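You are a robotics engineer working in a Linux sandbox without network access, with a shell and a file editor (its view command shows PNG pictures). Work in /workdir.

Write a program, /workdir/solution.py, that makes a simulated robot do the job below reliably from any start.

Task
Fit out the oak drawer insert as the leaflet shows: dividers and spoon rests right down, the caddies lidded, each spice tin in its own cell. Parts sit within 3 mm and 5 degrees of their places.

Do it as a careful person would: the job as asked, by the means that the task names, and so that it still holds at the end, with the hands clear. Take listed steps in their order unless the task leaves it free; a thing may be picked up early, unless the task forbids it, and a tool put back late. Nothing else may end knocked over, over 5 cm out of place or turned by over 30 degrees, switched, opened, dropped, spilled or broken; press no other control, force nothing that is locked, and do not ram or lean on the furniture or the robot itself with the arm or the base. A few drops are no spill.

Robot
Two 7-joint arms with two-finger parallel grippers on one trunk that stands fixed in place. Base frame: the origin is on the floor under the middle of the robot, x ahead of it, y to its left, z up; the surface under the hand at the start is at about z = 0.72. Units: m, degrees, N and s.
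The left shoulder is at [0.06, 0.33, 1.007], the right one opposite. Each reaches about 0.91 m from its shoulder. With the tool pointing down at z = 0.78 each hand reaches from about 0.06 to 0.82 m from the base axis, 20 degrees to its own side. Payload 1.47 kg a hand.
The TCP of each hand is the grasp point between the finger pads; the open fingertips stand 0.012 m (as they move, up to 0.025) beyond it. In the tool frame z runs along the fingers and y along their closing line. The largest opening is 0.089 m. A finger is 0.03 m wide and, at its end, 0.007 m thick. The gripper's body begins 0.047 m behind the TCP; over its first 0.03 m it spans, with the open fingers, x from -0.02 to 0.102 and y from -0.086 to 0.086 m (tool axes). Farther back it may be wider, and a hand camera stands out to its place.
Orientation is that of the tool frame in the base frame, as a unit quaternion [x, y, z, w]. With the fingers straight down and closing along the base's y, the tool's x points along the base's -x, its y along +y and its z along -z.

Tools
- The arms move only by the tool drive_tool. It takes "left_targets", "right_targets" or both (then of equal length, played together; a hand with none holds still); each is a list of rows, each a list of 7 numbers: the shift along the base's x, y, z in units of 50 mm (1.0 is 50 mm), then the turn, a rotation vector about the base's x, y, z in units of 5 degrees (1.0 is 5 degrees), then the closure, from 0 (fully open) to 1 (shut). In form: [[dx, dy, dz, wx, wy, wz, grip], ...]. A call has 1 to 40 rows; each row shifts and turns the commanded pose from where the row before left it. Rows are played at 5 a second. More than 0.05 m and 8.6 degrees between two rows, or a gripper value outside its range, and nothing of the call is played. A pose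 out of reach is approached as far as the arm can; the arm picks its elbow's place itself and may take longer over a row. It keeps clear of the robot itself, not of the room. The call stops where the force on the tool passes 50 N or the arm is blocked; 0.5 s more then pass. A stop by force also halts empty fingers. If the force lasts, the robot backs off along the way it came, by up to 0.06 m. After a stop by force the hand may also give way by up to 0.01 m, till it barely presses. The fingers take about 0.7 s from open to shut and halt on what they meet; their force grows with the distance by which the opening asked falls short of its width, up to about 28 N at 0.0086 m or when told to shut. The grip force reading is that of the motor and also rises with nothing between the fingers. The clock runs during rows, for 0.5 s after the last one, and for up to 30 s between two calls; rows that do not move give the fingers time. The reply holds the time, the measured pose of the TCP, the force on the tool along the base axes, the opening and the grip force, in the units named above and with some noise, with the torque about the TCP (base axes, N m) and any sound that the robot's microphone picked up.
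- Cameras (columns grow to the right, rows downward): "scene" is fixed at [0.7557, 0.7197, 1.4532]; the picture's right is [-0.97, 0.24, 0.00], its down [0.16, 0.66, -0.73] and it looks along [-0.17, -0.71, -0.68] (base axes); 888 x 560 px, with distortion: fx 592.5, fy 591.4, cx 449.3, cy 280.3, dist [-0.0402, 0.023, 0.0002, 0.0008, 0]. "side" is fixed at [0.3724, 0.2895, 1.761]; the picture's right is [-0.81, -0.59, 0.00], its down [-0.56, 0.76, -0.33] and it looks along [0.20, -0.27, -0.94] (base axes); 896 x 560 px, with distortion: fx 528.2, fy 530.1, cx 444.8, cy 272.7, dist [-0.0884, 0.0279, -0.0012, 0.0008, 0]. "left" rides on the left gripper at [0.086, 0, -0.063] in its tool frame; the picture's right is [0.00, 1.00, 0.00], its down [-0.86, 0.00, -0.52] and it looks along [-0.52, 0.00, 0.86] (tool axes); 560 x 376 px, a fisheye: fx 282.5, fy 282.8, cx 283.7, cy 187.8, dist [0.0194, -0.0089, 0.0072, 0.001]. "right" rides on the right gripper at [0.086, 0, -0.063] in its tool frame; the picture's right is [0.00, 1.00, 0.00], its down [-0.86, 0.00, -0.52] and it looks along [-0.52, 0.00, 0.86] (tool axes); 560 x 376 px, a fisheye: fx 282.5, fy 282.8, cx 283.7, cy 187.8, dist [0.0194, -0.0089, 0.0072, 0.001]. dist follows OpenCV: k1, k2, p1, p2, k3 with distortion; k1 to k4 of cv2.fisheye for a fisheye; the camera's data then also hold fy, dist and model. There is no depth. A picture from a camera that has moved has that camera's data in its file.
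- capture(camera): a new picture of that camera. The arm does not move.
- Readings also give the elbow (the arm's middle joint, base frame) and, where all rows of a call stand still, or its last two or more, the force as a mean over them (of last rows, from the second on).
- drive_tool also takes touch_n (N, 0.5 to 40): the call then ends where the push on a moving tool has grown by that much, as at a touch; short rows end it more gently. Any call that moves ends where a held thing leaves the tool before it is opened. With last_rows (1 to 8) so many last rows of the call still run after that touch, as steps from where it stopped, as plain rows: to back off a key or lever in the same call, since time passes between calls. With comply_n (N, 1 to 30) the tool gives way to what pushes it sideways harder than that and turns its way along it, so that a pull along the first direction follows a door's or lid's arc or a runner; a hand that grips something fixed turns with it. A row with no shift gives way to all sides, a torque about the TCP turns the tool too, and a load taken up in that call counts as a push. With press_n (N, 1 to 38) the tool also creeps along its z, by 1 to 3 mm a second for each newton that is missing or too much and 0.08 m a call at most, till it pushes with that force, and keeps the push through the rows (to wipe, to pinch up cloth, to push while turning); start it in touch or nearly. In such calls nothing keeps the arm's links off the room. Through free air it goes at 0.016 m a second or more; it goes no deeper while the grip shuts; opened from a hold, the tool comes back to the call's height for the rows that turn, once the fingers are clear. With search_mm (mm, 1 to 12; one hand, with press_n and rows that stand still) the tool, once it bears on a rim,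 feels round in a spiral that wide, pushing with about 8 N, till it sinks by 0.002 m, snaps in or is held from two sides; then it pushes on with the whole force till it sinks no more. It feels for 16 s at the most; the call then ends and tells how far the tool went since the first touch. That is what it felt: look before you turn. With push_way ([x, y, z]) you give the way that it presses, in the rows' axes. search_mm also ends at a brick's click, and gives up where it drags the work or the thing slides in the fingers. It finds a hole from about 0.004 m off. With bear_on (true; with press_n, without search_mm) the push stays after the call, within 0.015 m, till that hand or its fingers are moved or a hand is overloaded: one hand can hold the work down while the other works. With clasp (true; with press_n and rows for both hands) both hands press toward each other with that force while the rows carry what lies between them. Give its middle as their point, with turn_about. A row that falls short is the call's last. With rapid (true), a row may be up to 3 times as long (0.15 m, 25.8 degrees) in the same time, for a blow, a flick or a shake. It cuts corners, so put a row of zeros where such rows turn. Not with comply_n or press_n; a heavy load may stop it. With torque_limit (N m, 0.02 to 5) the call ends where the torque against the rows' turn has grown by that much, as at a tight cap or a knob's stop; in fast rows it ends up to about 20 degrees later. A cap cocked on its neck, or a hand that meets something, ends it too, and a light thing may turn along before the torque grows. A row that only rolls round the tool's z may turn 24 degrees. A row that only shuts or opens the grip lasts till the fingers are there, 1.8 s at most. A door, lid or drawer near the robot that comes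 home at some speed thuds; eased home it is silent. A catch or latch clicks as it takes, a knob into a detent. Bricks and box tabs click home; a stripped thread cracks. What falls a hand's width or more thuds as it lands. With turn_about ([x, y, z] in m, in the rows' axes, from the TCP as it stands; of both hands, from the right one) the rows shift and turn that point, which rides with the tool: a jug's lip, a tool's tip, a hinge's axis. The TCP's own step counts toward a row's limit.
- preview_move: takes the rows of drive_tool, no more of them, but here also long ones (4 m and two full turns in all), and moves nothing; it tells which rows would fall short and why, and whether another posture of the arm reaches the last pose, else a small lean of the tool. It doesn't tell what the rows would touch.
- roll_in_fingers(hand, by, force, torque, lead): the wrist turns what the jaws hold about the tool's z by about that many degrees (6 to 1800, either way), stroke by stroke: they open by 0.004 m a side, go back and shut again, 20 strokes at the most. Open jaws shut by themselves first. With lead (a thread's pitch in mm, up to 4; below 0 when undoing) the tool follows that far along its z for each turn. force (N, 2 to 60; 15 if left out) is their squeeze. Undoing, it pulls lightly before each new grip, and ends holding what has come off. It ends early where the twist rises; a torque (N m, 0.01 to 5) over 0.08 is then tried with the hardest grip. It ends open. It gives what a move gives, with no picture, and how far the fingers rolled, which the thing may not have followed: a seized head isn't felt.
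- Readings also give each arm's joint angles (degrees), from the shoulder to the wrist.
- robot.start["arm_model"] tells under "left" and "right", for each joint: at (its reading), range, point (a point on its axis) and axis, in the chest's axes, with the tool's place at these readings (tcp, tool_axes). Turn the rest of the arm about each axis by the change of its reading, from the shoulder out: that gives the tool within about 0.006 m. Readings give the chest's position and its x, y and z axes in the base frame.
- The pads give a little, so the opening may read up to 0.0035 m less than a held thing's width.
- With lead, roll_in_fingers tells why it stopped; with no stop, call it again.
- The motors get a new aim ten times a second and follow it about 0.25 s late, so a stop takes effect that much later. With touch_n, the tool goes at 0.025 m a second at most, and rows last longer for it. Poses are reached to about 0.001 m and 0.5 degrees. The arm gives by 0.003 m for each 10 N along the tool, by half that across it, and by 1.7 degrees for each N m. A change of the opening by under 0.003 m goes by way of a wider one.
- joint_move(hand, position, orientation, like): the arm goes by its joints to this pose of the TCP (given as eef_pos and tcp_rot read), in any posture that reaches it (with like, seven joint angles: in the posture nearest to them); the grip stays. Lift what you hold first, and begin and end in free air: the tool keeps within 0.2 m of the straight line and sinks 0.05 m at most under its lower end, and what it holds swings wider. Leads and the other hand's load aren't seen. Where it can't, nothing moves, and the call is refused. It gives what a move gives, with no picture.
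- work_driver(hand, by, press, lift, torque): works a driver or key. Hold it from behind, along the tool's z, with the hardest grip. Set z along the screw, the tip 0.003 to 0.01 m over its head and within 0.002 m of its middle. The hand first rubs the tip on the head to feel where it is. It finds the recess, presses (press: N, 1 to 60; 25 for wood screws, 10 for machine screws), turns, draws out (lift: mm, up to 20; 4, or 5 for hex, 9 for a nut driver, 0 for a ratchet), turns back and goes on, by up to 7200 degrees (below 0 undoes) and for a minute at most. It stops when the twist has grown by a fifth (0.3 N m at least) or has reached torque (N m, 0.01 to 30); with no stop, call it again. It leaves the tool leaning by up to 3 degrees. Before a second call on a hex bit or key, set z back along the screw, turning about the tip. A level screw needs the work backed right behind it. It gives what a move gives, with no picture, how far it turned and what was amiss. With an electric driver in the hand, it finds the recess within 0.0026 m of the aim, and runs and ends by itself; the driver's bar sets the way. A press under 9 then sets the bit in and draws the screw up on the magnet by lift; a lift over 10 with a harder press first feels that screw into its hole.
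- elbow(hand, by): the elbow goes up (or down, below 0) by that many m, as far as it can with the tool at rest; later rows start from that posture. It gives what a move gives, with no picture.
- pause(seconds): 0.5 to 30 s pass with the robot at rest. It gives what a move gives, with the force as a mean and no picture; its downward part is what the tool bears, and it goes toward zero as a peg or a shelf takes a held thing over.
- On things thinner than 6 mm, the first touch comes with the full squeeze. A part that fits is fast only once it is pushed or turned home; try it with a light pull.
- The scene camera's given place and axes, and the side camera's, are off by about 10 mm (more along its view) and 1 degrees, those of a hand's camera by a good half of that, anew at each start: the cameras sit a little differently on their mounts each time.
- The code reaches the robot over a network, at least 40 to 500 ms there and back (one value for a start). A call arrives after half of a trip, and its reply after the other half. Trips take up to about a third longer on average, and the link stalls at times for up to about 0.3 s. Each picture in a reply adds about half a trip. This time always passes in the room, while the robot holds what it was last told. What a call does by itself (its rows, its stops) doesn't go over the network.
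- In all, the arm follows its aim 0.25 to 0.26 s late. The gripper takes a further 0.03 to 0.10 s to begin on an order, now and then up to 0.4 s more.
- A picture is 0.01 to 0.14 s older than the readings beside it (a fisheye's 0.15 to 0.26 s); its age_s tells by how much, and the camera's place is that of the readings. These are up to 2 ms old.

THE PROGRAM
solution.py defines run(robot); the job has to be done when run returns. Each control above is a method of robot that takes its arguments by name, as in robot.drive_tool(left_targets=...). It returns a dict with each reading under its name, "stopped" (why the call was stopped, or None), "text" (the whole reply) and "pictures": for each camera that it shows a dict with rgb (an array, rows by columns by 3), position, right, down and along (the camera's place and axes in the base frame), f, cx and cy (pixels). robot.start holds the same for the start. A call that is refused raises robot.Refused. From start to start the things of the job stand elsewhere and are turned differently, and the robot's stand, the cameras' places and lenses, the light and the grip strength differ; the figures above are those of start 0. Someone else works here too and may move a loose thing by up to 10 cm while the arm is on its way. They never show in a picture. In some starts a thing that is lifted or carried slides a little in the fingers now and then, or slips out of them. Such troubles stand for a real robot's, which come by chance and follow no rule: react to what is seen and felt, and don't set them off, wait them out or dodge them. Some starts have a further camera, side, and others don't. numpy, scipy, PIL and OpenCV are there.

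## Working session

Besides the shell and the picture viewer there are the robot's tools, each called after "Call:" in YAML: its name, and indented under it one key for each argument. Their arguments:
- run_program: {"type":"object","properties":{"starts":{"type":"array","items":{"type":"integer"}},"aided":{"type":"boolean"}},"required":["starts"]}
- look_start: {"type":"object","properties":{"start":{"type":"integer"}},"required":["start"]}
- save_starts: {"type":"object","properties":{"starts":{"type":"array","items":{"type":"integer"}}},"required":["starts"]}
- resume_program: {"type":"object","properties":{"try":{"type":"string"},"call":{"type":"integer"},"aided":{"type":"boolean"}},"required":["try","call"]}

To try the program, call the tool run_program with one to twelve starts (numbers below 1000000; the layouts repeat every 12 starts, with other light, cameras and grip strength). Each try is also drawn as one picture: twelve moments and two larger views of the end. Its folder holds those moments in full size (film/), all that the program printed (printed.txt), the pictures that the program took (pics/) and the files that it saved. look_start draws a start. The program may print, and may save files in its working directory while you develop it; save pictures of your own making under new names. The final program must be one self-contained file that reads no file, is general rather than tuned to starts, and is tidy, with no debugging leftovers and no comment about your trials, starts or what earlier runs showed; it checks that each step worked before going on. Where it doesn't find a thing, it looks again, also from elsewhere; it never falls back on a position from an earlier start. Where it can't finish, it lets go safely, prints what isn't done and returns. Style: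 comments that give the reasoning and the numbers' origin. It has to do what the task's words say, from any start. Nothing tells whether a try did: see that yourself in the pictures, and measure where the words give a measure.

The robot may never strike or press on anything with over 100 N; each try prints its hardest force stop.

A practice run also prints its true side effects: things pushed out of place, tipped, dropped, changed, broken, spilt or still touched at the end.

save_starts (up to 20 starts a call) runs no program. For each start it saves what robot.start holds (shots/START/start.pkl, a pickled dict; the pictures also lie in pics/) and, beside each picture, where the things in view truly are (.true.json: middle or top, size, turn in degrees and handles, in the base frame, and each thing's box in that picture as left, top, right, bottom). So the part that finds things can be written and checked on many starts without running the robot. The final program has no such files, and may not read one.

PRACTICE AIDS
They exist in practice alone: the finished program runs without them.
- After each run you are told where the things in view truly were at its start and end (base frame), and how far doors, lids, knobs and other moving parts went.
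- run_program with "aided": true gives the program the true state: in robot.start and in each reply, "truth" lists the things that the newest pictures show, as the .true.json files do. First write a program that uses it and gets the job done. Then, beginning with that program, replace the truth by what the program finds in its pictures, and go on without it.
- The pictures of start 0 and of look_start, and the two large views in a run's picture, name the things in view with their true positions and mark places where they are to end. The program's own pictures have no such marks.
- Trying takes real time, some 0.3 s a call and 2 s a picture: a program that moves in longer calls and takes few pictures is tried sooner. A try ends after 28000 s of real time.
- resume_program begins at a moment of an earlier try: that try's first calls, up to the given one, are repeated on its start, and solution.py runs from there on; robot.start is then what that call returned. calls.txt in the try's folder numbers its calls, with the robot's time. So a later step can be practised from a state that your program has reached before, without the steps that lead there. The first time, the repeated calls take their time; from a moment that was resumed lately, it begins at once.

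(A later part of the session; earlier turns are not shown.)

```bash
cd /workdir; ls; wc -l src/*.py; cat build.sh; cat src/00_head.py src/10_geometry.py src/20_kit.py
```

```text
build.sh
dev
keep_010.py
lg
pics
raw
runs
shots
solution.py
src
src_010
start0
view
    1 src/00_head.py
  193 src/10_geometry.py
  191 src/20_kit.py
  308 src/30_vision.py
  196 src/40_arms.py
  163 src/50_bench.py
  142 src/60_plans.py
  458 src/70_job.py
   45 src/90_debug.py
 1697 total
#!/bin/bash
cd /workdir
if [ "$1" = final ]; then cat src/0*.py src/[1-8]*.py | grep -v '  #D$' > solution.py; else cat src/[0-9]*.py > solution.py; fi
python3 -c "import ast;ast.parse(open('solution.py').read())"
"""Fit out the oak drawer insert as its leaflet shows."""
import collections
import functools
import itertools

import cv2
import numpy as np
from scipy import ndimage
from scipy.spatial.transform import Rotation

cv2.setNumThreads(1)


# ================================================================ poses

UP = np.array([0.0, 0.0, 1.0])


def turn(*vector):
    """Rotation matrix of a rotation vector in degrees."""
    return cv2.Rodrigues(np.radians(np.array(vector, float)))[0]


def turn_vector(rotation):
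    return Rotation.from_matrix(rotation).as_rotvec(degrees=True)


def pose(place=(0, 0, 0), rotation=np.eye(3)):
    result = np.eye(4)
    result[:3, :3], result[:3, 3] = rotation, place
    return result


def inverse(frame):
    return pose(-frame[:3, 3] @ frame[:3, :3], frame[:3, :3].T)


def apply(frame, points):
    return np.asarray(points) @ frame[:3, :3].T + frame[:3, 3]


def nudged(frame, step, pivot):
    """The frame shifted by step[:3] and turned by step[3:] about a pivot, in base axes."""
    rotation = turn(*step[3:])
    return pose(pivot + step[:3] - rotation @ pivot, rotation) @ frame


def difference(frame, other):
    """The shift and the turn, in base axes, that take the other frame to this one."""
    return np.r_[frame[:3, 3] - other[:3, 3], turn_vector(frame[:3, :3] @ other[:3, :3].T)]


def raised(frame, height):
    return pose(height * UP) @ frame


def unit(vectors):
    return vectors / (np.linalg.norm(vectors, axis=-1, keepdims=True) + 1e-12)


def angle(a, b):
    return np.degrees(np.arccos(np.clip((unit(a) * unit(b)).sum(-1), -1, 1)))


def bearing(vectors):
    return np.degrees(np.arctan2(vectors[..., 1], vectors[..., 0]))


def wrapped(degrees, period=360):
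    return (degrees + period / 2) % period - period / 2


def spread(low, high, pitch):
    """Midpoints of equal steps, about a pitch long, from low to high."""
    count = max(1, round((high - low) / pitch))
    return low + (np.arange(count) + 0.5) * (high - low) / count


# ================================================================ shapes

TOP, OAK, WALNUT, RED, GREEN, YELLOW, BLACK, STEEL, GRIPPER = range(9)


def box(stuff, x, y, z):
    """A solid from its extent along each axis: (from, to), or one number for a centred width."""
    extents = [(-e / 2, e / 2) if np.isscalar(e) else sorted(e) for e in (x, y, z)]
    return stuff, False, extents


def disc(stuff, diameter, z):
    return stuff, True, box(stuff, diameter, diameter, z)[2]


def between(length, gaps, width):
    """The stretches of a centred length that are left between gaps of the given width."""
    ends = [-length / 2, *(g + s * width / 2 for g in gaps for s in (-1, 1)), length / 2]
    return list(zip(ends[::2], ends[1::2]))


class Shape:
    """A union of boxes and of cylinders along z, with sample points on its convex edges."""

    def __init__(self, solids, pitch=None):
        self.stuff, self.round, extents = map(np.array, zip(*solids))
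        self.centres, self.halves = extents.mean(2), np.diff(extents)[..., 0] / 2
        self.low, self.high = extents[..., 0].min(0), extents[..., 1].max(0)
        self.middle, self.size = (self.low + self.high) / 2, self.high - self.low
        self.corners = self.middle + self.size / 2 * list(itertools.product((-1, 1), repeat=3))
        if pitch:
            self.sample_edges(pitch)

    def sample_edges(self, pitch):
        rows = []                       # point, tangent, the two faces' normals, stuff, smooth
        for centre, half, is_round, stuff in zip(self.centres, self.halves, self.round, self.stuff):
            if is_round:
                for yaw, side in itertools.product(spread(0, 360, 57 * pitch / half[0]), (-1, 1)):
                    out, along, _ = turn(0, 0, yaw).T
                    rows.append((centre + out * half[0] + side * half[2] * UP, along, out, side * UP, stuff, False))
                # A cylinder's outline depends on the view: lines every 6 degrees stand for it.
                for yaw, z in itertools.product(spread(0, 360, 6), spread(-half[2], half[2], pitch)):
                    before, out, after = (turn(0, 0, yaw + d)[:, 0] for d in (-3, 0, 3))
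                    rows.append((centre + out * half[0] + z * UP, UP, before, after, stuff, True))
                continue
            for axis, a, b in itertools.product(range(3), (-1, 1), (-1, 1)):
                along, first, second = np.roll(np.eye(3), -axis, 0) * [[1], [a], [b]]
                for s in spread(-half[axis], half[axis], pitch):
                    rows.append((centre + (first + second) * half + s * along, along, first, second, stuff, False))
        points, tangents, first, second, stuff, smooth = map(np.array, zip(*rows))
        # Where solids abut there is no edge: just outside either face must be air.
        inside = np.where(smooth[:, None], 0.0, 0.05)
        keep = ((self.distance(points + 0.2 * first - inside * second) > 0)
                & (self.distance(points + 0.2 * second - inside * first) > 0))
        self.points, self.tangents, self.edge_stuff, self.smooth = (a[keep] for a in (points, tangents, stuff, smooth))
        self.normals = np.stack([first, second], 1)[keep]

    def distance(self, points):
        """Distance of points from the surface, below zero inside."""
        offset = np.abs(points[:, None] - self.centres)
        radial = np.hypot(offset[:, self.round, 0], offset[:, self.round, 1])
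        offset[:, self.round, 0], offset[:, self.round, 1] = radial, 0
        offset -= self.halves
        return (np.linalg.norm(np.maximum(offset, 0), axis=2) + np.minimum(offset.max(2), 0)).min(1)

    def cast(self, origin, rays):
        """How far each ray goes before it enters the shape (inf for a miss), and what it meets."""
        start = origin - self.centres
        slope = 1 / (rays[:, None] + 1e-12)
        enter = -start * slope - self.halves * np.abs(slope)
        leave = -start * slope + self.halves * np.abs(slope)
        for k in np.flatnonzero(self.round):
            flat = (rays[:, :2] ** 2).sum(1) + 1e-12
            closest = -(rays[:, :2] @ start[k, :2]) / flat
            chord = closest ** 2 - (start[k, :2] @ start[k, :2] - self.halves[k, 0] ** 2) / flat
            chord = np.where(chord > 0, np.sqrt(np.abs(chord)), -1)
            enter[:, k, 0], leave[:, k, 0] = closest - chord, closest + chord
        enter, leave = enter.max(2), leave.min(2)
        depth = np.where((enter < leave) & (enter > 0), enter, np.inf)
        return depth.min(1), self.stuff[depth.argmin(1)]


class Thing:
    """A shape at a pose; the pose is None while its whereabouts are unknown."""

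    def __init__(self, shape, at=None, name="", held=False):
        self.shape, self.at, self.name, self.held = shape, at, name, held

    @property
    def middle(self):
        return apply(self.at, self.shape.middle)

    @property
    def corners(self):
        return apply(self.at, self.shape.corners)

    def distance(self, points, limit=8.0):
        """Distance of points from the thing, up to a limit."""
        local, result = apply(inverse(self.at), points), np.full(len(points), limit)
        near = (np.abs(local - self.shape.middle) < self.shape.size / 2 + limit).all(1)
        result[near] = np.minimum(limit, self.shape.distance(local[near]))
        return result


def cast(things, origin, rays):
    """Depth and stuff of the nearest of several things along each ray; a miss is the table top."""
    depth, stuff = np.full(len(rays), np.inf), np.full(len(rays), TOP)
    for thing in things:
        start, local = apply(inverse(thing.at), origin), rays @ thing.at[:3, :3]
        ends = (np.stack([thing.shape.low, thing.shape.high])[:, None] - start) / (local + 1e-12)
        near = np.flatnonzero(ends.min(0).max(1) < np.minimum(ends.max(0).min(1), depth))
        if len(near):
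            found, met = thing.shape.cast(start, local[near])
            closer = found < depth[near]
            depth[near[closer]], stuff[near[closer]] = found[closer], met[closer]
    return depth, stuff


# ================================================================ the kit
# Sizes are measured on the parts. Each part's origin is the middle of its foot, with z up.
# In the insert, u runs along its length toward the cells and v across it.

FLOOR, RIM = 12, 56                     # heights of the insert's floor and of its walls
CHANNEL_U, CHANNEL_DEPTH = -94.3, 4     # the channel in the floor that takes the spoon rests
LONG_V, CROSS_U = (-34.5, 34.5), (55, 124)      # grooves for the dividers
ROWS_V, CELLS_U = (-69, 0, 69), (89.5, 158.5)   # middles of the 61 mm cells between them
SLOT = 9                                # grooves and notches, for dividers 8 mm thick
PLUG = 6                                # depth of a lid's plug
RACK = 5                                # how high the dividers stand in their racks


def comb(stuff, length, thickness, z, slots, width):
    """The boxes of a board along x that are left between slots."""
    return [box(stuff, x, thickness, z) for x in between(length, slots, width)]


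def notched(stuff, length, thickness, back, root, tip, slots, width):
    """A board that is solid from height back to root and notched from there to tip. The notches'
    mouths are chamfered, which a step of 1.1 mm stands for."""
    mouth = tip - 1.1 * np.sign(tip - root)
    return ([box(stuff, length, thickness, (back, root))]
            + comb(stuff, length, thickness, (root, mouth), slots, width)
            + comb(stuff, length, thickness, (mouth, tip), slots, width + 2.2))


def insert_solids():
    """Floor, 6 mm walls, and a 4 mm lining whose gaps are the grooves."""
    solids = [box(OAK, 398, 219, (0, FLOOR - CHANNEL_DEPTH))]
    solids += comb(OAK, 398, 219, (FLOOR - CHANNEL_DEPTH, FLOOR), [CHANNEL_U], 22)
    for side in (-1, 1):
        solids += [box(OAK, 398, (103.5 * side, 109.5 * side), (0, RIM)),
                   box(OAK, (193 * side, 199 * side), 207, (0, RIM))]
        solids += comb(OAK, 386, (99.5 * side, 103.5 * side), (0, RIM), CROSS_U, SLOT)
        solids += [box(OAK, (189 * side, 193 * side), v, (0, RIM)) for v in between(199, LONG_V, SLOT)]
    return solids


def rack_solids(length, slots):
    """A rack for dividers of that length, which stand on its 5 mm plate in the slots of two bars."""
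    width, end = np.ptp(slots) + 30, 0.38 * length
    return [box(OAK, 2 * end, width, (-RACK, 0))] + [box(OAK, (side * end, side * (end - 20)), y, (0, 14))
                                                     for side in (-1, 1) for y in between(width, slots, 10.5)]


def fingertip(opening):
    """How far the tips stand beyond the TCP: the fingers ride on 55 mm cranks, so the
    12 mm given for the open hand grow to 25 mm as it shuts."""
    return np.sqrt(55 ** 2 - (opening / 2 - 9) ** 2) - 30


def finger_solids(opening, margin=0.0):
    """Both fingers in the tool frame: 30 mm wide, 7 mm thick at the end, thicker farther up."""
    tip, pad = fingertip(opening), opening / 2
    steps = ((7, -margin, 10), (13, 10 - margin, 40), (30, 40 - margin, 75))
    return [box(GRIPPER, 30 + 2 * margin, (side * pad, side * (pad + thick + margin)), (tip - a, tip - b))
            for side in (-1, 1) for thick, a, b in steps]


def skin(solid, pitch):
    """Points all over the faces of a box."""
    axes = [np.linspace(a, b, int(np.ceil((b - a) / pitch)) + 1) for a, b in solid[2]]
    points = np.array(list(itertools.product(*axes)))
    return points[((points == points.min(0)) | (points == points.max(0))).any(1)]


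@functools.lru_cache(None)
def hand_shape(opening):
    """The hand in the tool frame: fingers, knuckles, body, its side box, the camera and the wrist.
    Its points cover the surface, most closely near the tips."""
    solids = finger_solids(opening) + [
        box(GRIPPER, 40, 104 + 0.76 * opening, (fingertip(opening) - 55, -70)),
        box(GRIPPER, 76, 100, (-47, -140)), box(GRIPPER, (-55, -30), 36, (-78, -118)),
        box(GRIPPER, (70, 105), 32, (-63, -97)), box(GRIPPER, 90, 90, (-140, -290))]
    shape = Shape(solids)
    shape.points = np.vstack([skin(s, 4 + (fingertip(opening) - s[2][2][1]) / 6) for s in solids])
    return shape


def spots(x=0, y=0, z=0):
    return np.array(list(itertools.product(*map(np.atleast_1d, (x, y, z)))), float)


def both_ways(*values):
    return sorted({sign * value for value in values for sign in (-1, 1)})


Grip = collections.namedtuple("Grip", "tool width flaw")
ALONG_X, ALONG_Y, ALONG_Z = (0, 0, 90), (0, 0, 0), (90, 0, 0)       # turns of y onto a closing line


class Kind:
    """A kind of part. period: the turn about z after which it is the same again.
    pinches: where the pads may go, as (closing line, width, places of the pads' middle)."""

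    def __init__(self, name, shape, stuff, period, pinches=()):
        self.name, self.shape, self.stuff, self.period, self.pinches = name, shape, stuff, period, pinches
        self.symmetries = np.array([pose(rotation=turn(0, 0, yaw)) for yaw in range(0, 360, period)])

    def grip(self, closing, width, middle, swing):
        """Pads about a point of the part, the tool swung about the closing line. Its flaw grows as
        the contact narrows and as it moves out along the part, and is inf for a grip that won't do."""
        rotation = turn(*closing) @ turn(0, 180 + swing, 0)
        tool = pose(middle + rotation[:, 2] * (8 - fingertip(width)), rotation)     # tips 8 mm past the point
        pad = apply(tool, skin(box(GRIPPER, 30, (width / 2 - 0.8,) * 2, (-10, fingertip(width))), 1.5))
        touching = pad[self.shape.distance(pad) < 0.5] @ turn(*closing)
        contact = np.ptp(touching, axis=0)[[0, 2]].min() if len(touching) else 0
        if contact < 4.4 or self.shape.distance(apply(tool, hand_shape(width + 5).points)).min() < 1.2:
            return Grip(tool, width, np.inf)
        return Grip(tool, width, 60 / min(contact, 20) + abs(middle[0]) / 12)

    def grips(self):
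        swings = both_ways(0, 8, 15, 22, 30, 45, 60, 75, 90, 105, 120, 135, 150, 165) + [180]
        grips = [self.grip(closing, width, middle, swing)
                 for closing, width, middles in self.pinches for middle in middles for swing in swings]
        return [grip for grip in grips if np.isfinite(grip.flaw)]

    def lies(self):
        """The ways that a fallen part may lie, as rotations, those flat on a face first. They are
        22.5 degrees apart, and for a long part so close that its ends are within 8 mm of one."""
        steps = max(4, round(self.shape.size[0] / 20))
        turns = itertools.product(np.arange(16) * 22.5, np.arange(-steps, steps + 1) * 90 / steps)
        lies = []
        for roll, pitch in sorted(turns, key=lambda t: t[0] % 90 + t[1] % 90):
            lie = turn(0, pitch, 0) @ turn(roll, 0, 0)
            known = [(self.symmetries[:, :3, :3] @ other[2] @ lie[2]).max() for other in lies]
            if np.ptp(self.shape.corners @ lie[2]) < 120 and max(known, default=0) < np.cos(np.radians(60 / steps)):
                lies.append(lie)
        return lies

    def flips(self):
        """The turns about its middle that leave the part's outline much the same, though not the part."""
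        size, middle, flips = self.shape.size, pose(self.shape.middle), [np.eye(4)]
        for rotation in Rotation.create_group("O").as_matrix():
            flip = middle @ pose(rotation=rotation) @ inverse(middle)
            if np.abs(np.abs(rotation) @ size - size).max() < 10 and min(self.mismatch(flip, f)[1] for f in flips) > 45:
                flips.append(flip)
        return flips[1:]

    def mismatch(self, at, other):
        """Distance between the middles and angle between two poses, which may differ by a symmetry."""
        change = inverse(other) @ at
        twist = wrapped(turn_vector(change[:3, :3])[2], self.period) if self.period >= 90 else 0
        return np.linalg.norm(apply(change, self.shape.middle) - self.shape.middle), np.hypot(twist, angle(change[:3, 2], UP))


# A part is set into its place by its first pinch. The others are for taking it up after a fall.
FLAT = (0, 5.5, 8, 11, 14)              # pads on a lying board, with the tips clear of what it lies on
INSERT = Kind("insert", Shape(insert_solids(), 4), OAK, 360)
LONG = Kind("long divider", Shape(notched(OAK, 384, 8, 0, 22, 44, CROSS_U, SLOT), 3), OAK, 360,
            [(closing, 8, spots(both_ways(0, 35, 85), z=(14, 30))) for closing in (ALONG_Y, (0, 0, 180))]
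            + [(closing, 44, spots(both_ways(0, 35, 85), both_ways(*FLAT), 22)) for closing in (ALONG_Z, (-90, 0, 0))])
CROSS = Kind("cross divider", Shape(notched(OAK, 205, 8, 44, 22, 0, LONG_V, SLOT), 2), OAK, 180,
             [(ALONG_Y, 8, spots(both_ways(0, 60, 85), z=(14, 30)))]
             + [(closing, 44, spots(both_ways(0, 60, 85), FLAT, 22)) for closing in (ALONG_Z, (-90, 0, 0))])
REST = Kind("spoon rest", Shape(notched(WALNUT, 58.8, 19.5, 0, 35, 50, (-18, 0, 18), 7.2), 2), WALNUT, 180,
            [(ALONG_Y, 19.5, spots(both_ways(0, 18), z=(14, 28, 34, 44))),
             (ALONG_X, 58.8, spots(0, both_ways(0, 5, 10), (10, 22, 42)))]
            + [(closing, 50, spots(0, (0, 5, 10), 25)) for closing in (ALONG_Z, (-90, 0, 0))])
CADDY = Kind("caddy", Shape([box(WALNUT, 58, 58, (0, 5))]
                            + [box(WALNUT, 58, (24 * s, 29 * s), (5, 58)) for s in (-1, 1)]
                            + [box(WALNUT, (24 * s, 29 * s), 48, (5, 58)) for s in (-1, 1)], 2), WALNUT, 90,
             [(ALONG_Y, 58, np.r_[spots(z=(2, 16, 30, 42, 54, 56, 58)), spots(both_ways(14, 27), z=29)])]
             + [(closing, 58, spots((0, 14, 27), z=29)) for closing in (ALONG_Z, (-90, 0, 0))])
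LID = Kind("lid", Shape([box(OAK, 47, 47, (0, PLUG)), box(OAK, 58, 58, (PLUG, 12)),
                         disc(WALNUT, 15.7, (12, 25.6))], 2), OAK, 90,
           [((0, 0, yaw), 16, spots(z=(22, 24, 26, 27.5))) for yaw in (0, 45)]
           + [(ALONG_Y, 58, spots(both_ways(0, 14, 27), z=(0, 6, 12)))])
TINS = {name: Kind(name + " tin", Shape([disc(STEEL, 52, (0, 1)), disc(STEEL, 54, (1, 48)),
                                         disc(colour, 56, (48, 61)), disc(colour, 54, (61, 62))], 2), colour, 15,
                   [(ALONG_Y, 56, spots(z=(44, 54, 57, 60.5))), (ALONG_Y, 54, spots(z=(4, 16, 28)))]
                   + [(closing, 62, spots((0, 14, 24), z=31)) for closing in (ALONG_Z, (-90, 0, 0))])
        for name, colour in (("pepper", BLACK), ("paprika", RED), ("thyme", GREEN), ("curry", YELLOW))}

# The leaflet's steps: each part's place in the insert. Seen with the cells to the right, the
# caddies fill the far row, pepper and paprika the middle one, thyme and curry the near one.
Place = collections.namedtuple("Place", "step kind seat")
ACROSS = turn(0, 0, 90)
LEAFLET = ([Place(2, LONG, pose((0, v, FLOOR))) for v in LONG_V]
           + [Place(3, CROSS, pose((u, 0, FLOOR), ACROSS)) for u in CROSS_U[::-1]]
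           + [Place(4, REST, pose((CHANNEL_U, v, FLOOR - CHANNEL_DEPTH), ACROSS)) for v in ROWS_V[::-1]]
           + [Place(5, CADDY, pose((u, ROWS_V[2], FLOOR))) for u in CELLS_U]
           + [Place(6, LID, pose((u, ROWS_V[2], FLOOR + 58 - PLUG))) for u in CELLS_U]
           + [Place(7, TINS[name], pose((CELLS_U[column], ROWS_V[row], FLOOR))) for name, column, row
              in (("pepper", 0, 1), ("paprika", 1, 1), ("thyme", 0, 0), ("curry", 1, 0))])
```

```bash
cd /workdir; cat src/30_vision.py
```

```text
# ================================================================ seeing

def ramp(value, zero, one):
    return np.clip((value - zero) / (one - zero), 0, 1)


def likeness(rgb):
    """How much each white-balanced colour looks like each stuff, from 0 to 1 (last axis).

    Hue hardly changes with the light: red 4, walnut 19, oak 31, yellow 43, green 121 degrees.
    Oak and yellow both drift up a few degrees with brightness, and so does their border.
    """
    hsv = cv2.cvtColor(rgb.reshape(1, -1, 3), cv2.COLOR_RGB2HSV).reshape(rgb.shape)
    hue, saturation, value = (hsv[..., 0] + 60) % 360 - 60, hsv[..., 1], hsv[..., 2]
    tinted = ramp(saturation, 0.14, 0.3)
    murky = ramp(value, 22, 10)                 # too dark to have a hue
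    brown = tinted * ramp(hue, -15, -3)
    pale = ramp(hue, 22.5, 26)
    golden = ramp(hue - 0.025 * value, 32, 35)
    red = brown * ramp(hue, 13, 9) * ramp(value, 50, 75)
    grey = np.maximum(1 - tinted, murky)
    return np.stack([grey, brown * pale * (1 - golden),
                     np.maximum((brown * (1 - pale) - red) * ramp(value, 160, 125), murky), red,
                     ramp(saturation, 0.1, 0.22) * ramp(hue, 70, 95) * ramp(hue, 180, 155),
                     tinted * ramp(hue - 0.025 * value, 28, 33) * ramp(hue, 65, 55) * ramp(value, 45, 70),
                     np.maximum(grey * ramp(value, 135, 95), ramp(value, 50, 35)), np.maximum(grey, 0.6), grey], -1)


def camera_pose(picture):
    axes = np.array([picture[key] for key in ("right", "down", "along")]).T
    return pose(1000 * np.array(picture["position"]), Rotation.from_matrix(axes).as_matrix())


class View:
    """One picture of a hand's fisheye camera. Its mount is the hand's, which calibrate() refines."""

    def __init__(self, picture, hand):
        self.given, self.hand = camera_pose(picture), hand
        self.focal = np.array([picture["f"], picture["fy"]])
        self.centre = np.array([picture["cx"], picture["cy"]])
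        self.bend = [*np.array(picture["dist"])[::-1], 1]
        self.fingers = Thing(Shape(finger_solids(hand.opening, margin=1.5)), hand.at)
        rgb = cv2.GaussianBlur(np.asarray(picture["rgb"], np.float32), (0, 0), 0.6)
        # The table top and the fingers are grey: they give the white balance.
        some = rgb[::4, ::4].reshape(-1, 3)
        greys = some[(np.ptp(some, axis=1) < 0.22 * some.max(1)) & (np.abs(some.max(1) - 105) < 65)]
        if len(greys) > 300:
            hand.white = np.median(greys / greys.mean(1, keepdims=True), 0)
        self.rgb = rgb / np.float32(hand.white)

    @property
    def frame(self):
        return self.given @ self.hand.mount_error

    def project(self, points):
        local = apply(inverse(self.frame), points)
        off_axis = np.hypot(local[..., 0], local[..., 1]) + 1e-9
        theta = np.arctan2(off_axis, local[..., 2])
        scale = theta * np.polyval(self.bend, theta ** 2) / off_axis
        return local[..., :2] * scale[..., None] * self.focal + self.centre

    def rays(self, pixels):
        flat = (pixels - self.centre) / self.focal
        theta = bent = np.linalg.norm(flat, axis=-1, keepdims=True)
        for _ in range(4):
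            theta = bent / np.polyval(self.bend, theta ** 2)
        return np.concatenate([unit(flat) * np.sin(theta), np.cos(theta)], -1) @ self.frame[:3, :3].T

    def covers(self, pixels):
        """Inside the picture and inside the lens's image circle, which cuts off the corners."""
        return (((pixels > 5) & (pixels < np.array(self.rgb.shape[1::-1]) - 6)).all(-1)
                & (np.linalg.norm((pixels - self.centre) / self.focal, axis=-1) < 1.08))

    def colours(self, pixels):
        return cv2.remap(self.rgb, np.float32(pixels), None, cv2.INTER_LINEAR, borderMode=cv2.BORDER_REPLICATE)


class Edges:
    """Where a thing's edges should show in a view, and where the picture has such edges near by.

    offsets and quality hold, for each visible edge point, the picture's steps along the edge's
    normal (pixels) and how well the colours on their two sides agree with the model.
    """

    def __init__(self, view, thing, scene, reach):
        self.view = view
        self.predict(thing, [thing, view.fingers] + [t for t in scene if t is not thing and t.at is not None])
        if len(self.points):
            self.measure(int(np.clip(max(reach, 1.3) * np.median(np.linalg.norm(self.gain, axis=1)), 3, 45)))

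    def predict(self, thing, scene):
        view, shape, rotation = self.view, thing.shape, thing.at[:3, :3]
        eye = view.frame[:3, 3]
        points = apply(thing.at, shape.points)
        facing = np.einsum("nfk,nk->nf", shape.normals @ rotation.T, unit(eye - points))
        # A face seen at under 3 degrees blurs its two edges into one.
        sharp = (facing > 0).any(1) & ~((facing > 0) & (facing < 0.05)).any(1)
        shown = np.where(shape.smooth, facing.prod(1) < 0, sharp) & view.covers(view.project(points))
        if not thing.held:              # its foot is lost in its own shadow
            shown &= points[:, 2] > points[:, 2].min() + 0.5
        points, tangents, own = points[shown], shape.tangents[shown] @ rotation.T, shape.edge_stuff[shown]
        pixels = view.project(points)
        motion = (view.project(points[:, None] + 0.01 * np.eye(3)) - pixels[:, None]) / 0.01
        along = np.einsum("nk,nkp->np", tangents, motion)
        across = unit(along[:, ::-1] * [1, -1])
        probes = pixels + np.array([-1.5, 0, 1.5])[:, None, None] * across
        depth, stuff = (a.reshape(3, -1) for a in cast(scene, eye, view.rays(probes.reshape(-1, 2))))
        behind = np.linalg.norm(points - eye, axis=1) - depth
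        hidden = (behind[::2] > 6).any(0) & ~shape.smooth[shown] | (behind[1] > np.where(shape.smooth[shown], 4, 0.7))
        keep = (~hidden & (stuff[::2] == own).any(0)
                & (np.linalg.norm(along, axis=1) > 0.2 * np.linalg.norm(motion, axis=(1, 2))))
        self.points, self.pixels, self.across, self.own = points[keep], pixels[keep], across[keep], own[keep]
        self.sides = stuff[::2, keep]
        self.gain = np.einsum("nkp,np->nk", motion[keep], self.across)     # pixels per mm
        scale = np.linalg.norm(self.gain, axis=1)
        # Bevels and the calibration leave 0.5 mm of doubt, which close up is more than a pixel.
        self.slack = np.hypot(0.8, 0.5 * scale)
        # Edges within one stuff show by shading alone, and far ones run together: both count for less.
        self.weight = np.where(self.sides[0] != self.sides[1], 1.0, 0.4) * np.minimum(scale / 1.2, 1) ** 2

    def measure(self, reach):
        steps = np.arange(-reach - 2, reach + 2.1, 0.5)
        line = self.pixels[:, None] + steps[:, None] * self.across[:, None]
        along = self.across[:, None, ::-1] * [1, -1]
        rgb = sum(self.view.colours(line + s * along) for s in (-1, 0, 1)) / 3
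        change = np.linalg.norm(rgb[:, 2:] - rgb[:, :-2], axis=2)
        before, peak, after = change[:, 2:-4], change[:, 3:-3], change[:, 4:-2]
        self.offsets = steps[4:-4] + 0.25 * (before - after) / np.minimum(before + after - 2 * peak, -1e-6)
        # The grain is some 2 grey levels, and shading changes by about 3 percent in a pixel.
        contrast = peak / (2.5 + 0.03 * np.linalg.norm(rgb[:, 4:-4], axis=2))
        self.quality = ramp(contrast, 0.5, 2.0) * ((peak >= before) & (peak > after))
        looks, rows = likeness(rgb), np.arange(len(rgb))
        for stuff, part in zip(self.sides, (slice(None, -8), slice(8, None))):
            # Something that isn't modelled may lie behind the thing: only its own colour is a must.
            doubt = np.where(stuff == self.own, 0.0, 0.35)[:, None]
            self.quality *= doubt + (1 - doubt) * looks[rows, part, stuff]
        self.offsets[self.quality == 0] = 1e3

    def motion(self, pivot):
        """Pixels along each normal for a shift (mm) and a turn about the pivot (degrees)."""
        return np.hstack([self.gain, np.radians(np.cross(self.points - pivot, self.gain))])

    def match(self, expected, blur):
        """For each point the best step near where it is expected, and how good that is."""
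        merit = self.quality * np.exp(-0.5 * ((self.offsets - expected[:, None]) / (blur * self.slack[:, None])) ** 2)
        best = np.arange(len(merit)), merit.argmax(1)
        return self.offsets[best], merit[best]


def edges_of(thing, views, scene, reach):
    return [e for e in (Edges(view, thing, scene, reach) for view in views) if len(e.points) >= 8]


def align(edges, motions, doubt, offset, blurs):
    """The step that brings model edges onto picture edges: least squares, with outliers weighted
    down ever more tightly. doubt (one sigma) holds offset + step near zero where nothing shows."""
    step, prior = np.zeros(len(doubt)), np.diag(np.asarray(doubt, float) ** -2)
    for blur in blurs:
        matrix, vector = prior.copy(), -prior @ offset
        for e, motion in zip(edges, motions):
            found, merit = e.match(motion @ step, blur)
            weighted = motion.T * (merit * e.weight / max(blur, 1) / e.slack ** 2)
            matrix += weighted @ motion
            vector += weighted @ found
        step = np.linalg.solve(matrix, vector)
    return step


def coarse_step(edges, motions, limits):
    """The best step on a grid within +-limits, for the up to three freedoms with a limit."""
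    grid = np.array(list(itertools.product(*(np.linspace(-m, m, 15) if m else [0] for m in limits))), np.float32)
    score = np.zeros(len(grid))
    for e, motion in zip(edges, motions):
        rows = np.arange(0, len(motion), 1 + len(motion) * len(edges) // 700)
        slack = max(1.0, np.median(np.abs(motion) @ limits) / 14)       # half a grid cell, in pixels
        quality = ndimage.gaussian_filter1d(
            ndimage.maximum_filter1d(e.quality[rows], int(2 * slack) + 1), slack) * e.weight[rows, None]
        column = np.rint(2 * grid @ np.float32(motion[rows].T) + quality.shape[1] // 2).astype(int)
        score += np.pad(quality, ((0, 0), (1, 1)))[np.arange(len(rows)), np.clip(column + 1, 0, quality.shape[1] + 1)].sum(1)
    return grid[score.argmax()].astype(float)


def support(thing, views, scene):
    """The share of the thing's visible edges that the pictures bear out, and how many there are."""
    edges = edges_of(thing, views, scene, 0)
    total = sum(e.weight.sum() for e in edges)
    return sum(e.match(np.zeros(len(e.points)), 1.3)[1] @ e.weight for e in edges) / (total + 5), total


def fit(thing, views, scene, doubt, search=None, axes=np.eye(3)):
    """Move a thing's pose onto its edges in the views, and return its support there.

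    doubt and search give shifts and turns along the columns of axes: how uncertain the present
    pose is, and how far to try on a grid as well. Parallel edges make for false fits, so one from
    the grid has to be clearly better than the one near by.
    """
    basis, start, results = np.kron(np.eye(2), axes), thing.at, []

    def look(reach):
        edges = edges_of(thing, views, scene, reach)
        return edges, [e.motion(thing.middle) @ basis for e in edges]

    for wide in (False, True) if search else (False,):
        thing.at, moved = start, np.zeros(6)
        if wide:
            reach = max(search[:3]) * 1.4 + np.radians(max(search[3:])) * thing.shape.size.max() / 2
            thing.at = nudged(thing.at, basis @ coarse_step(*look(reach), np.array(search)), thing.middle)
        for reach, blurs in ((3, (3, 2, 1.5, 1)), (0, (1.5, 1, 0.8, 0.8))):
            step = align(*look(reach), doubt, moved, blurs)
            thing.at, moved = nudged(thing.at, basis @ step, thing.middle), moved + step
        results.append((support(thing, views, scene)[0], thing.at))
    score, thing.at = results[-1] if results[-1][0] > results[0][0] + 0.08 else results[0]
    return score


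def calibrate(insert, views, scene, hands):
    """Fit the insert's pose, height included, together with each camera's error on its mount
    (some 5 mm and 0.6 degrees). Views with the hand turned and tilted tell the two apart."""
    doubt = [10, 10, 10, 0.001, 0.001, 10] + [5, 5, 10, 0.6, 0.6, 0.6] * len(hands)
    moved = np.zeros(len(doubt))
    for reach, blurs in ((12, (8, 8, 6, 6, 4, 4)), (6, (4, 3, 3, 2, 2)), (3, (2, 1.5, 1, 1)), (0, (1, 0.8, 0.8))):
        edges, motions = edges_of(insert, views, scene, reach), []
        for e in edges:
            frame = e.view.frame
            own = -e.motion(frame[:3, 3]) @ np.kron(np.eye(2), frame[:3, :3])
            motions.append(np.hstack([e.motion(insert.middle)] + [own * (e.view.hand is h) for h in hands]))
        step = align(edges, motions, doubt, moved, blurs)
        moved += step
        insert.at = nudged(insert.at, step[:6], insert.middle)
        for hand, change in zip(hands, step[6:].reshape(-1, 6)):
            hand.mount_error = hand.mount_error @ pose(change[:3], turn(*change[3:]))
    return support(insert, views, scene)[0]


PITCH, LAYER, BEARINGS = 2.5, 5.0, 12   # plan views: mm to a pixel, mm between them, edge directions


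def plan_edges(views, grid, height, stuff, scene):
    """Edges of one stuff on a level plane, as a mean over views: those that truly lie at that
    height fall on one another, all others are smeared by parallax. Each is a vector at twice its
    normal's bearing, of length 1 where it is clear, so that crossing edges and grain cancel out."""
    points = np.dstack([grid, np.full(grid.shape[:2], height)])
    total, count = np.zeros(grid.shape, np.float32), np.full(grid.shape[:2], 0.5, np.float32)
    for view in views:
        sight = points[::3, ::3] - view.frame[:3, 3]
        clear = (-unit(sight)[..., 2] > 0.55) & view.covers(view.project(points[::3, ::3]))
        depth, _ = cast([view.fingers] + scene, view.frame[:3, 3], unit(sight[clear]))
        clear[clear] = depth > np.linalg.norm(sight[clear], axis=1) + 3
        if not clear.any():
            continue
        window = ndimage.find_objects(clear.astype(int))[0]
        patch = tuple(slice(3 * s.start, 3 * s.stop) for s in window)
        rgb = view.colours(view.project(points[patch]))
        clear = np.kron(clear[window], np.ones((3, 3), np.float32))[:len(rgb), :rgb.shape[1]]
        near_stuff = cv2.dilate(cv2.blur(likeness(rgb)[..., stuff], (2, 2)), np.ones((3, 3)))
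        dx, dy = (cv2.Sobel(rgb, cv2.CV_32F, *order, scale=1 / 8) for order in ((1, 0), (0, 1)))
        xx, yy, xy = (dx * dx).sum(2), (dy * dy).sum(2), (dx * dy).sum(2)
        grain = 3 + 0.05 * np.linalg.norm(rgb, axis=2)
        total[patch] += np.dstack([xx - yy, 2 * xy]) * (near_stuff * clear / (xx + yy + grain ** 2))[..., None]
        count[patch] += clear
    return cv2.GaussianBlur(total / count[..., None], (0, 0), 0.7)


def edges_from_above(kind, lie):
    """A pose with the part turned by lie, centred, and its lowest point at 0; and up to 70 points of
    the edges in its main stuff that show from above and run about level, with their bearings."""
    shape = kind.shape
    at = pose([*-(lie @ shape.middle)[:2], -(shape.points @ lie[2]).min()], lie)
    points, tangents, rising = apply(at, shape.points), shape.tangents @ lie.T, shape.normals @ lie[2]
    sky = 1e5 * UP
    depth, _ = cast([Thing(shape, at)], sky, unit(points - sky))
    shown = (np.where(shape.smooth, rising.prod(1) < 1e-9, rising.max(1) > 0.1) & (shape.edge_stuff == kind.stuff)
             & (np.abs(tangents[:, 2]) < 0.75) & (depth > np.linalg.norm(points - sky, axis=1) - 5))
    some = np.random.default_rng(0).permutation(np.flatnonzero(shown))[:70]
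    return at, points[some], bearing(tangents[some])


def proposals(kind, lies, level, rises, views, area, scene):
    """Likely poses of a part, best first. Each lie is tried at every yaw, at every place in the
    area, and on a level as well as up to rises layers above it."""
    outlines = [o for o in (edges_from_above(kind, lie) for lie in lies) if len(o[1]) >= 10]
    radius = max(np.linalg.norm(points[:, :2], axis=1).max() for _, points, _ in outlines)
    margin = int(radius / PITCH) + 2
    columns, rows = (np.diff(area, axis=0)[0] / PITCH).astype(int)
    grid = area[0] + PITCH * np.stack(np.meshgrid(*(np.arange(-margin, n + margin) for n in (columns, rows))), -1)
    layers = {int(k) + rise for _, points, _ in outlines for k in np.rint(points[:, 2] / LAYER) for rise in range(rises + 1)}
    evidence = np.zeros((BEARINGS, max(layers) + 1, *grid.shape[:2]), np.int16)
    doubled = 2 * np.pi * np.arange(BEARINGS) / BEARINGS
    for k in layers:
        seen = plan_edges(views, grid, level + LAYER * k, kind.stuff, scene)
        evidence[:, k] = -200 * np.einsum("rcv,vb->brc", seen, [np.cos(doubled), np.sin(doubled)])
    found = []
    for at, points, bearings in outlines:
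        # A step of the yaw moves the far end by 6 mm.
        for yaw in spread(0, kind.period if abs(at[2, 2]) > 0.999 else 360, min(10, 340 / radius)):
            cells = np.rint(points @ turn(0, 0, yaw).T / (PITCH, PITCH, LAYER)).astype(int) + (margin, margin, 0)
            score = np.zeros((rises + 1, rows, columns), np.int16)
            for (x, y, z), b in zip(cells, np.rint((bearings + yaw) * BEARINGS / 180).astype(int) % BEARINGS):
                score += evidence[b, z:z + rises + 1, y:y + rows, x:x + columns]
            for _ in range(3):
                z, y, x = np.unravel_index(score.argmax(), score.shape)
                place = (*(area[0] + PITCH * np.array([x, y])), level + LAYER * z)
                found.append((score[z, y, x] / (len(cells) + 10), pose(place, turn(0, 0, yaw)) @ at))
                score[:, max(0, y - 6):y + 7, max(0, x - 6):x + 7] = -9999
    log("proposals", kind.name, len(found) // 3)  #D
    return [at for _, at in sorted(found, key=lambda proposal: -proposal[0])]
```

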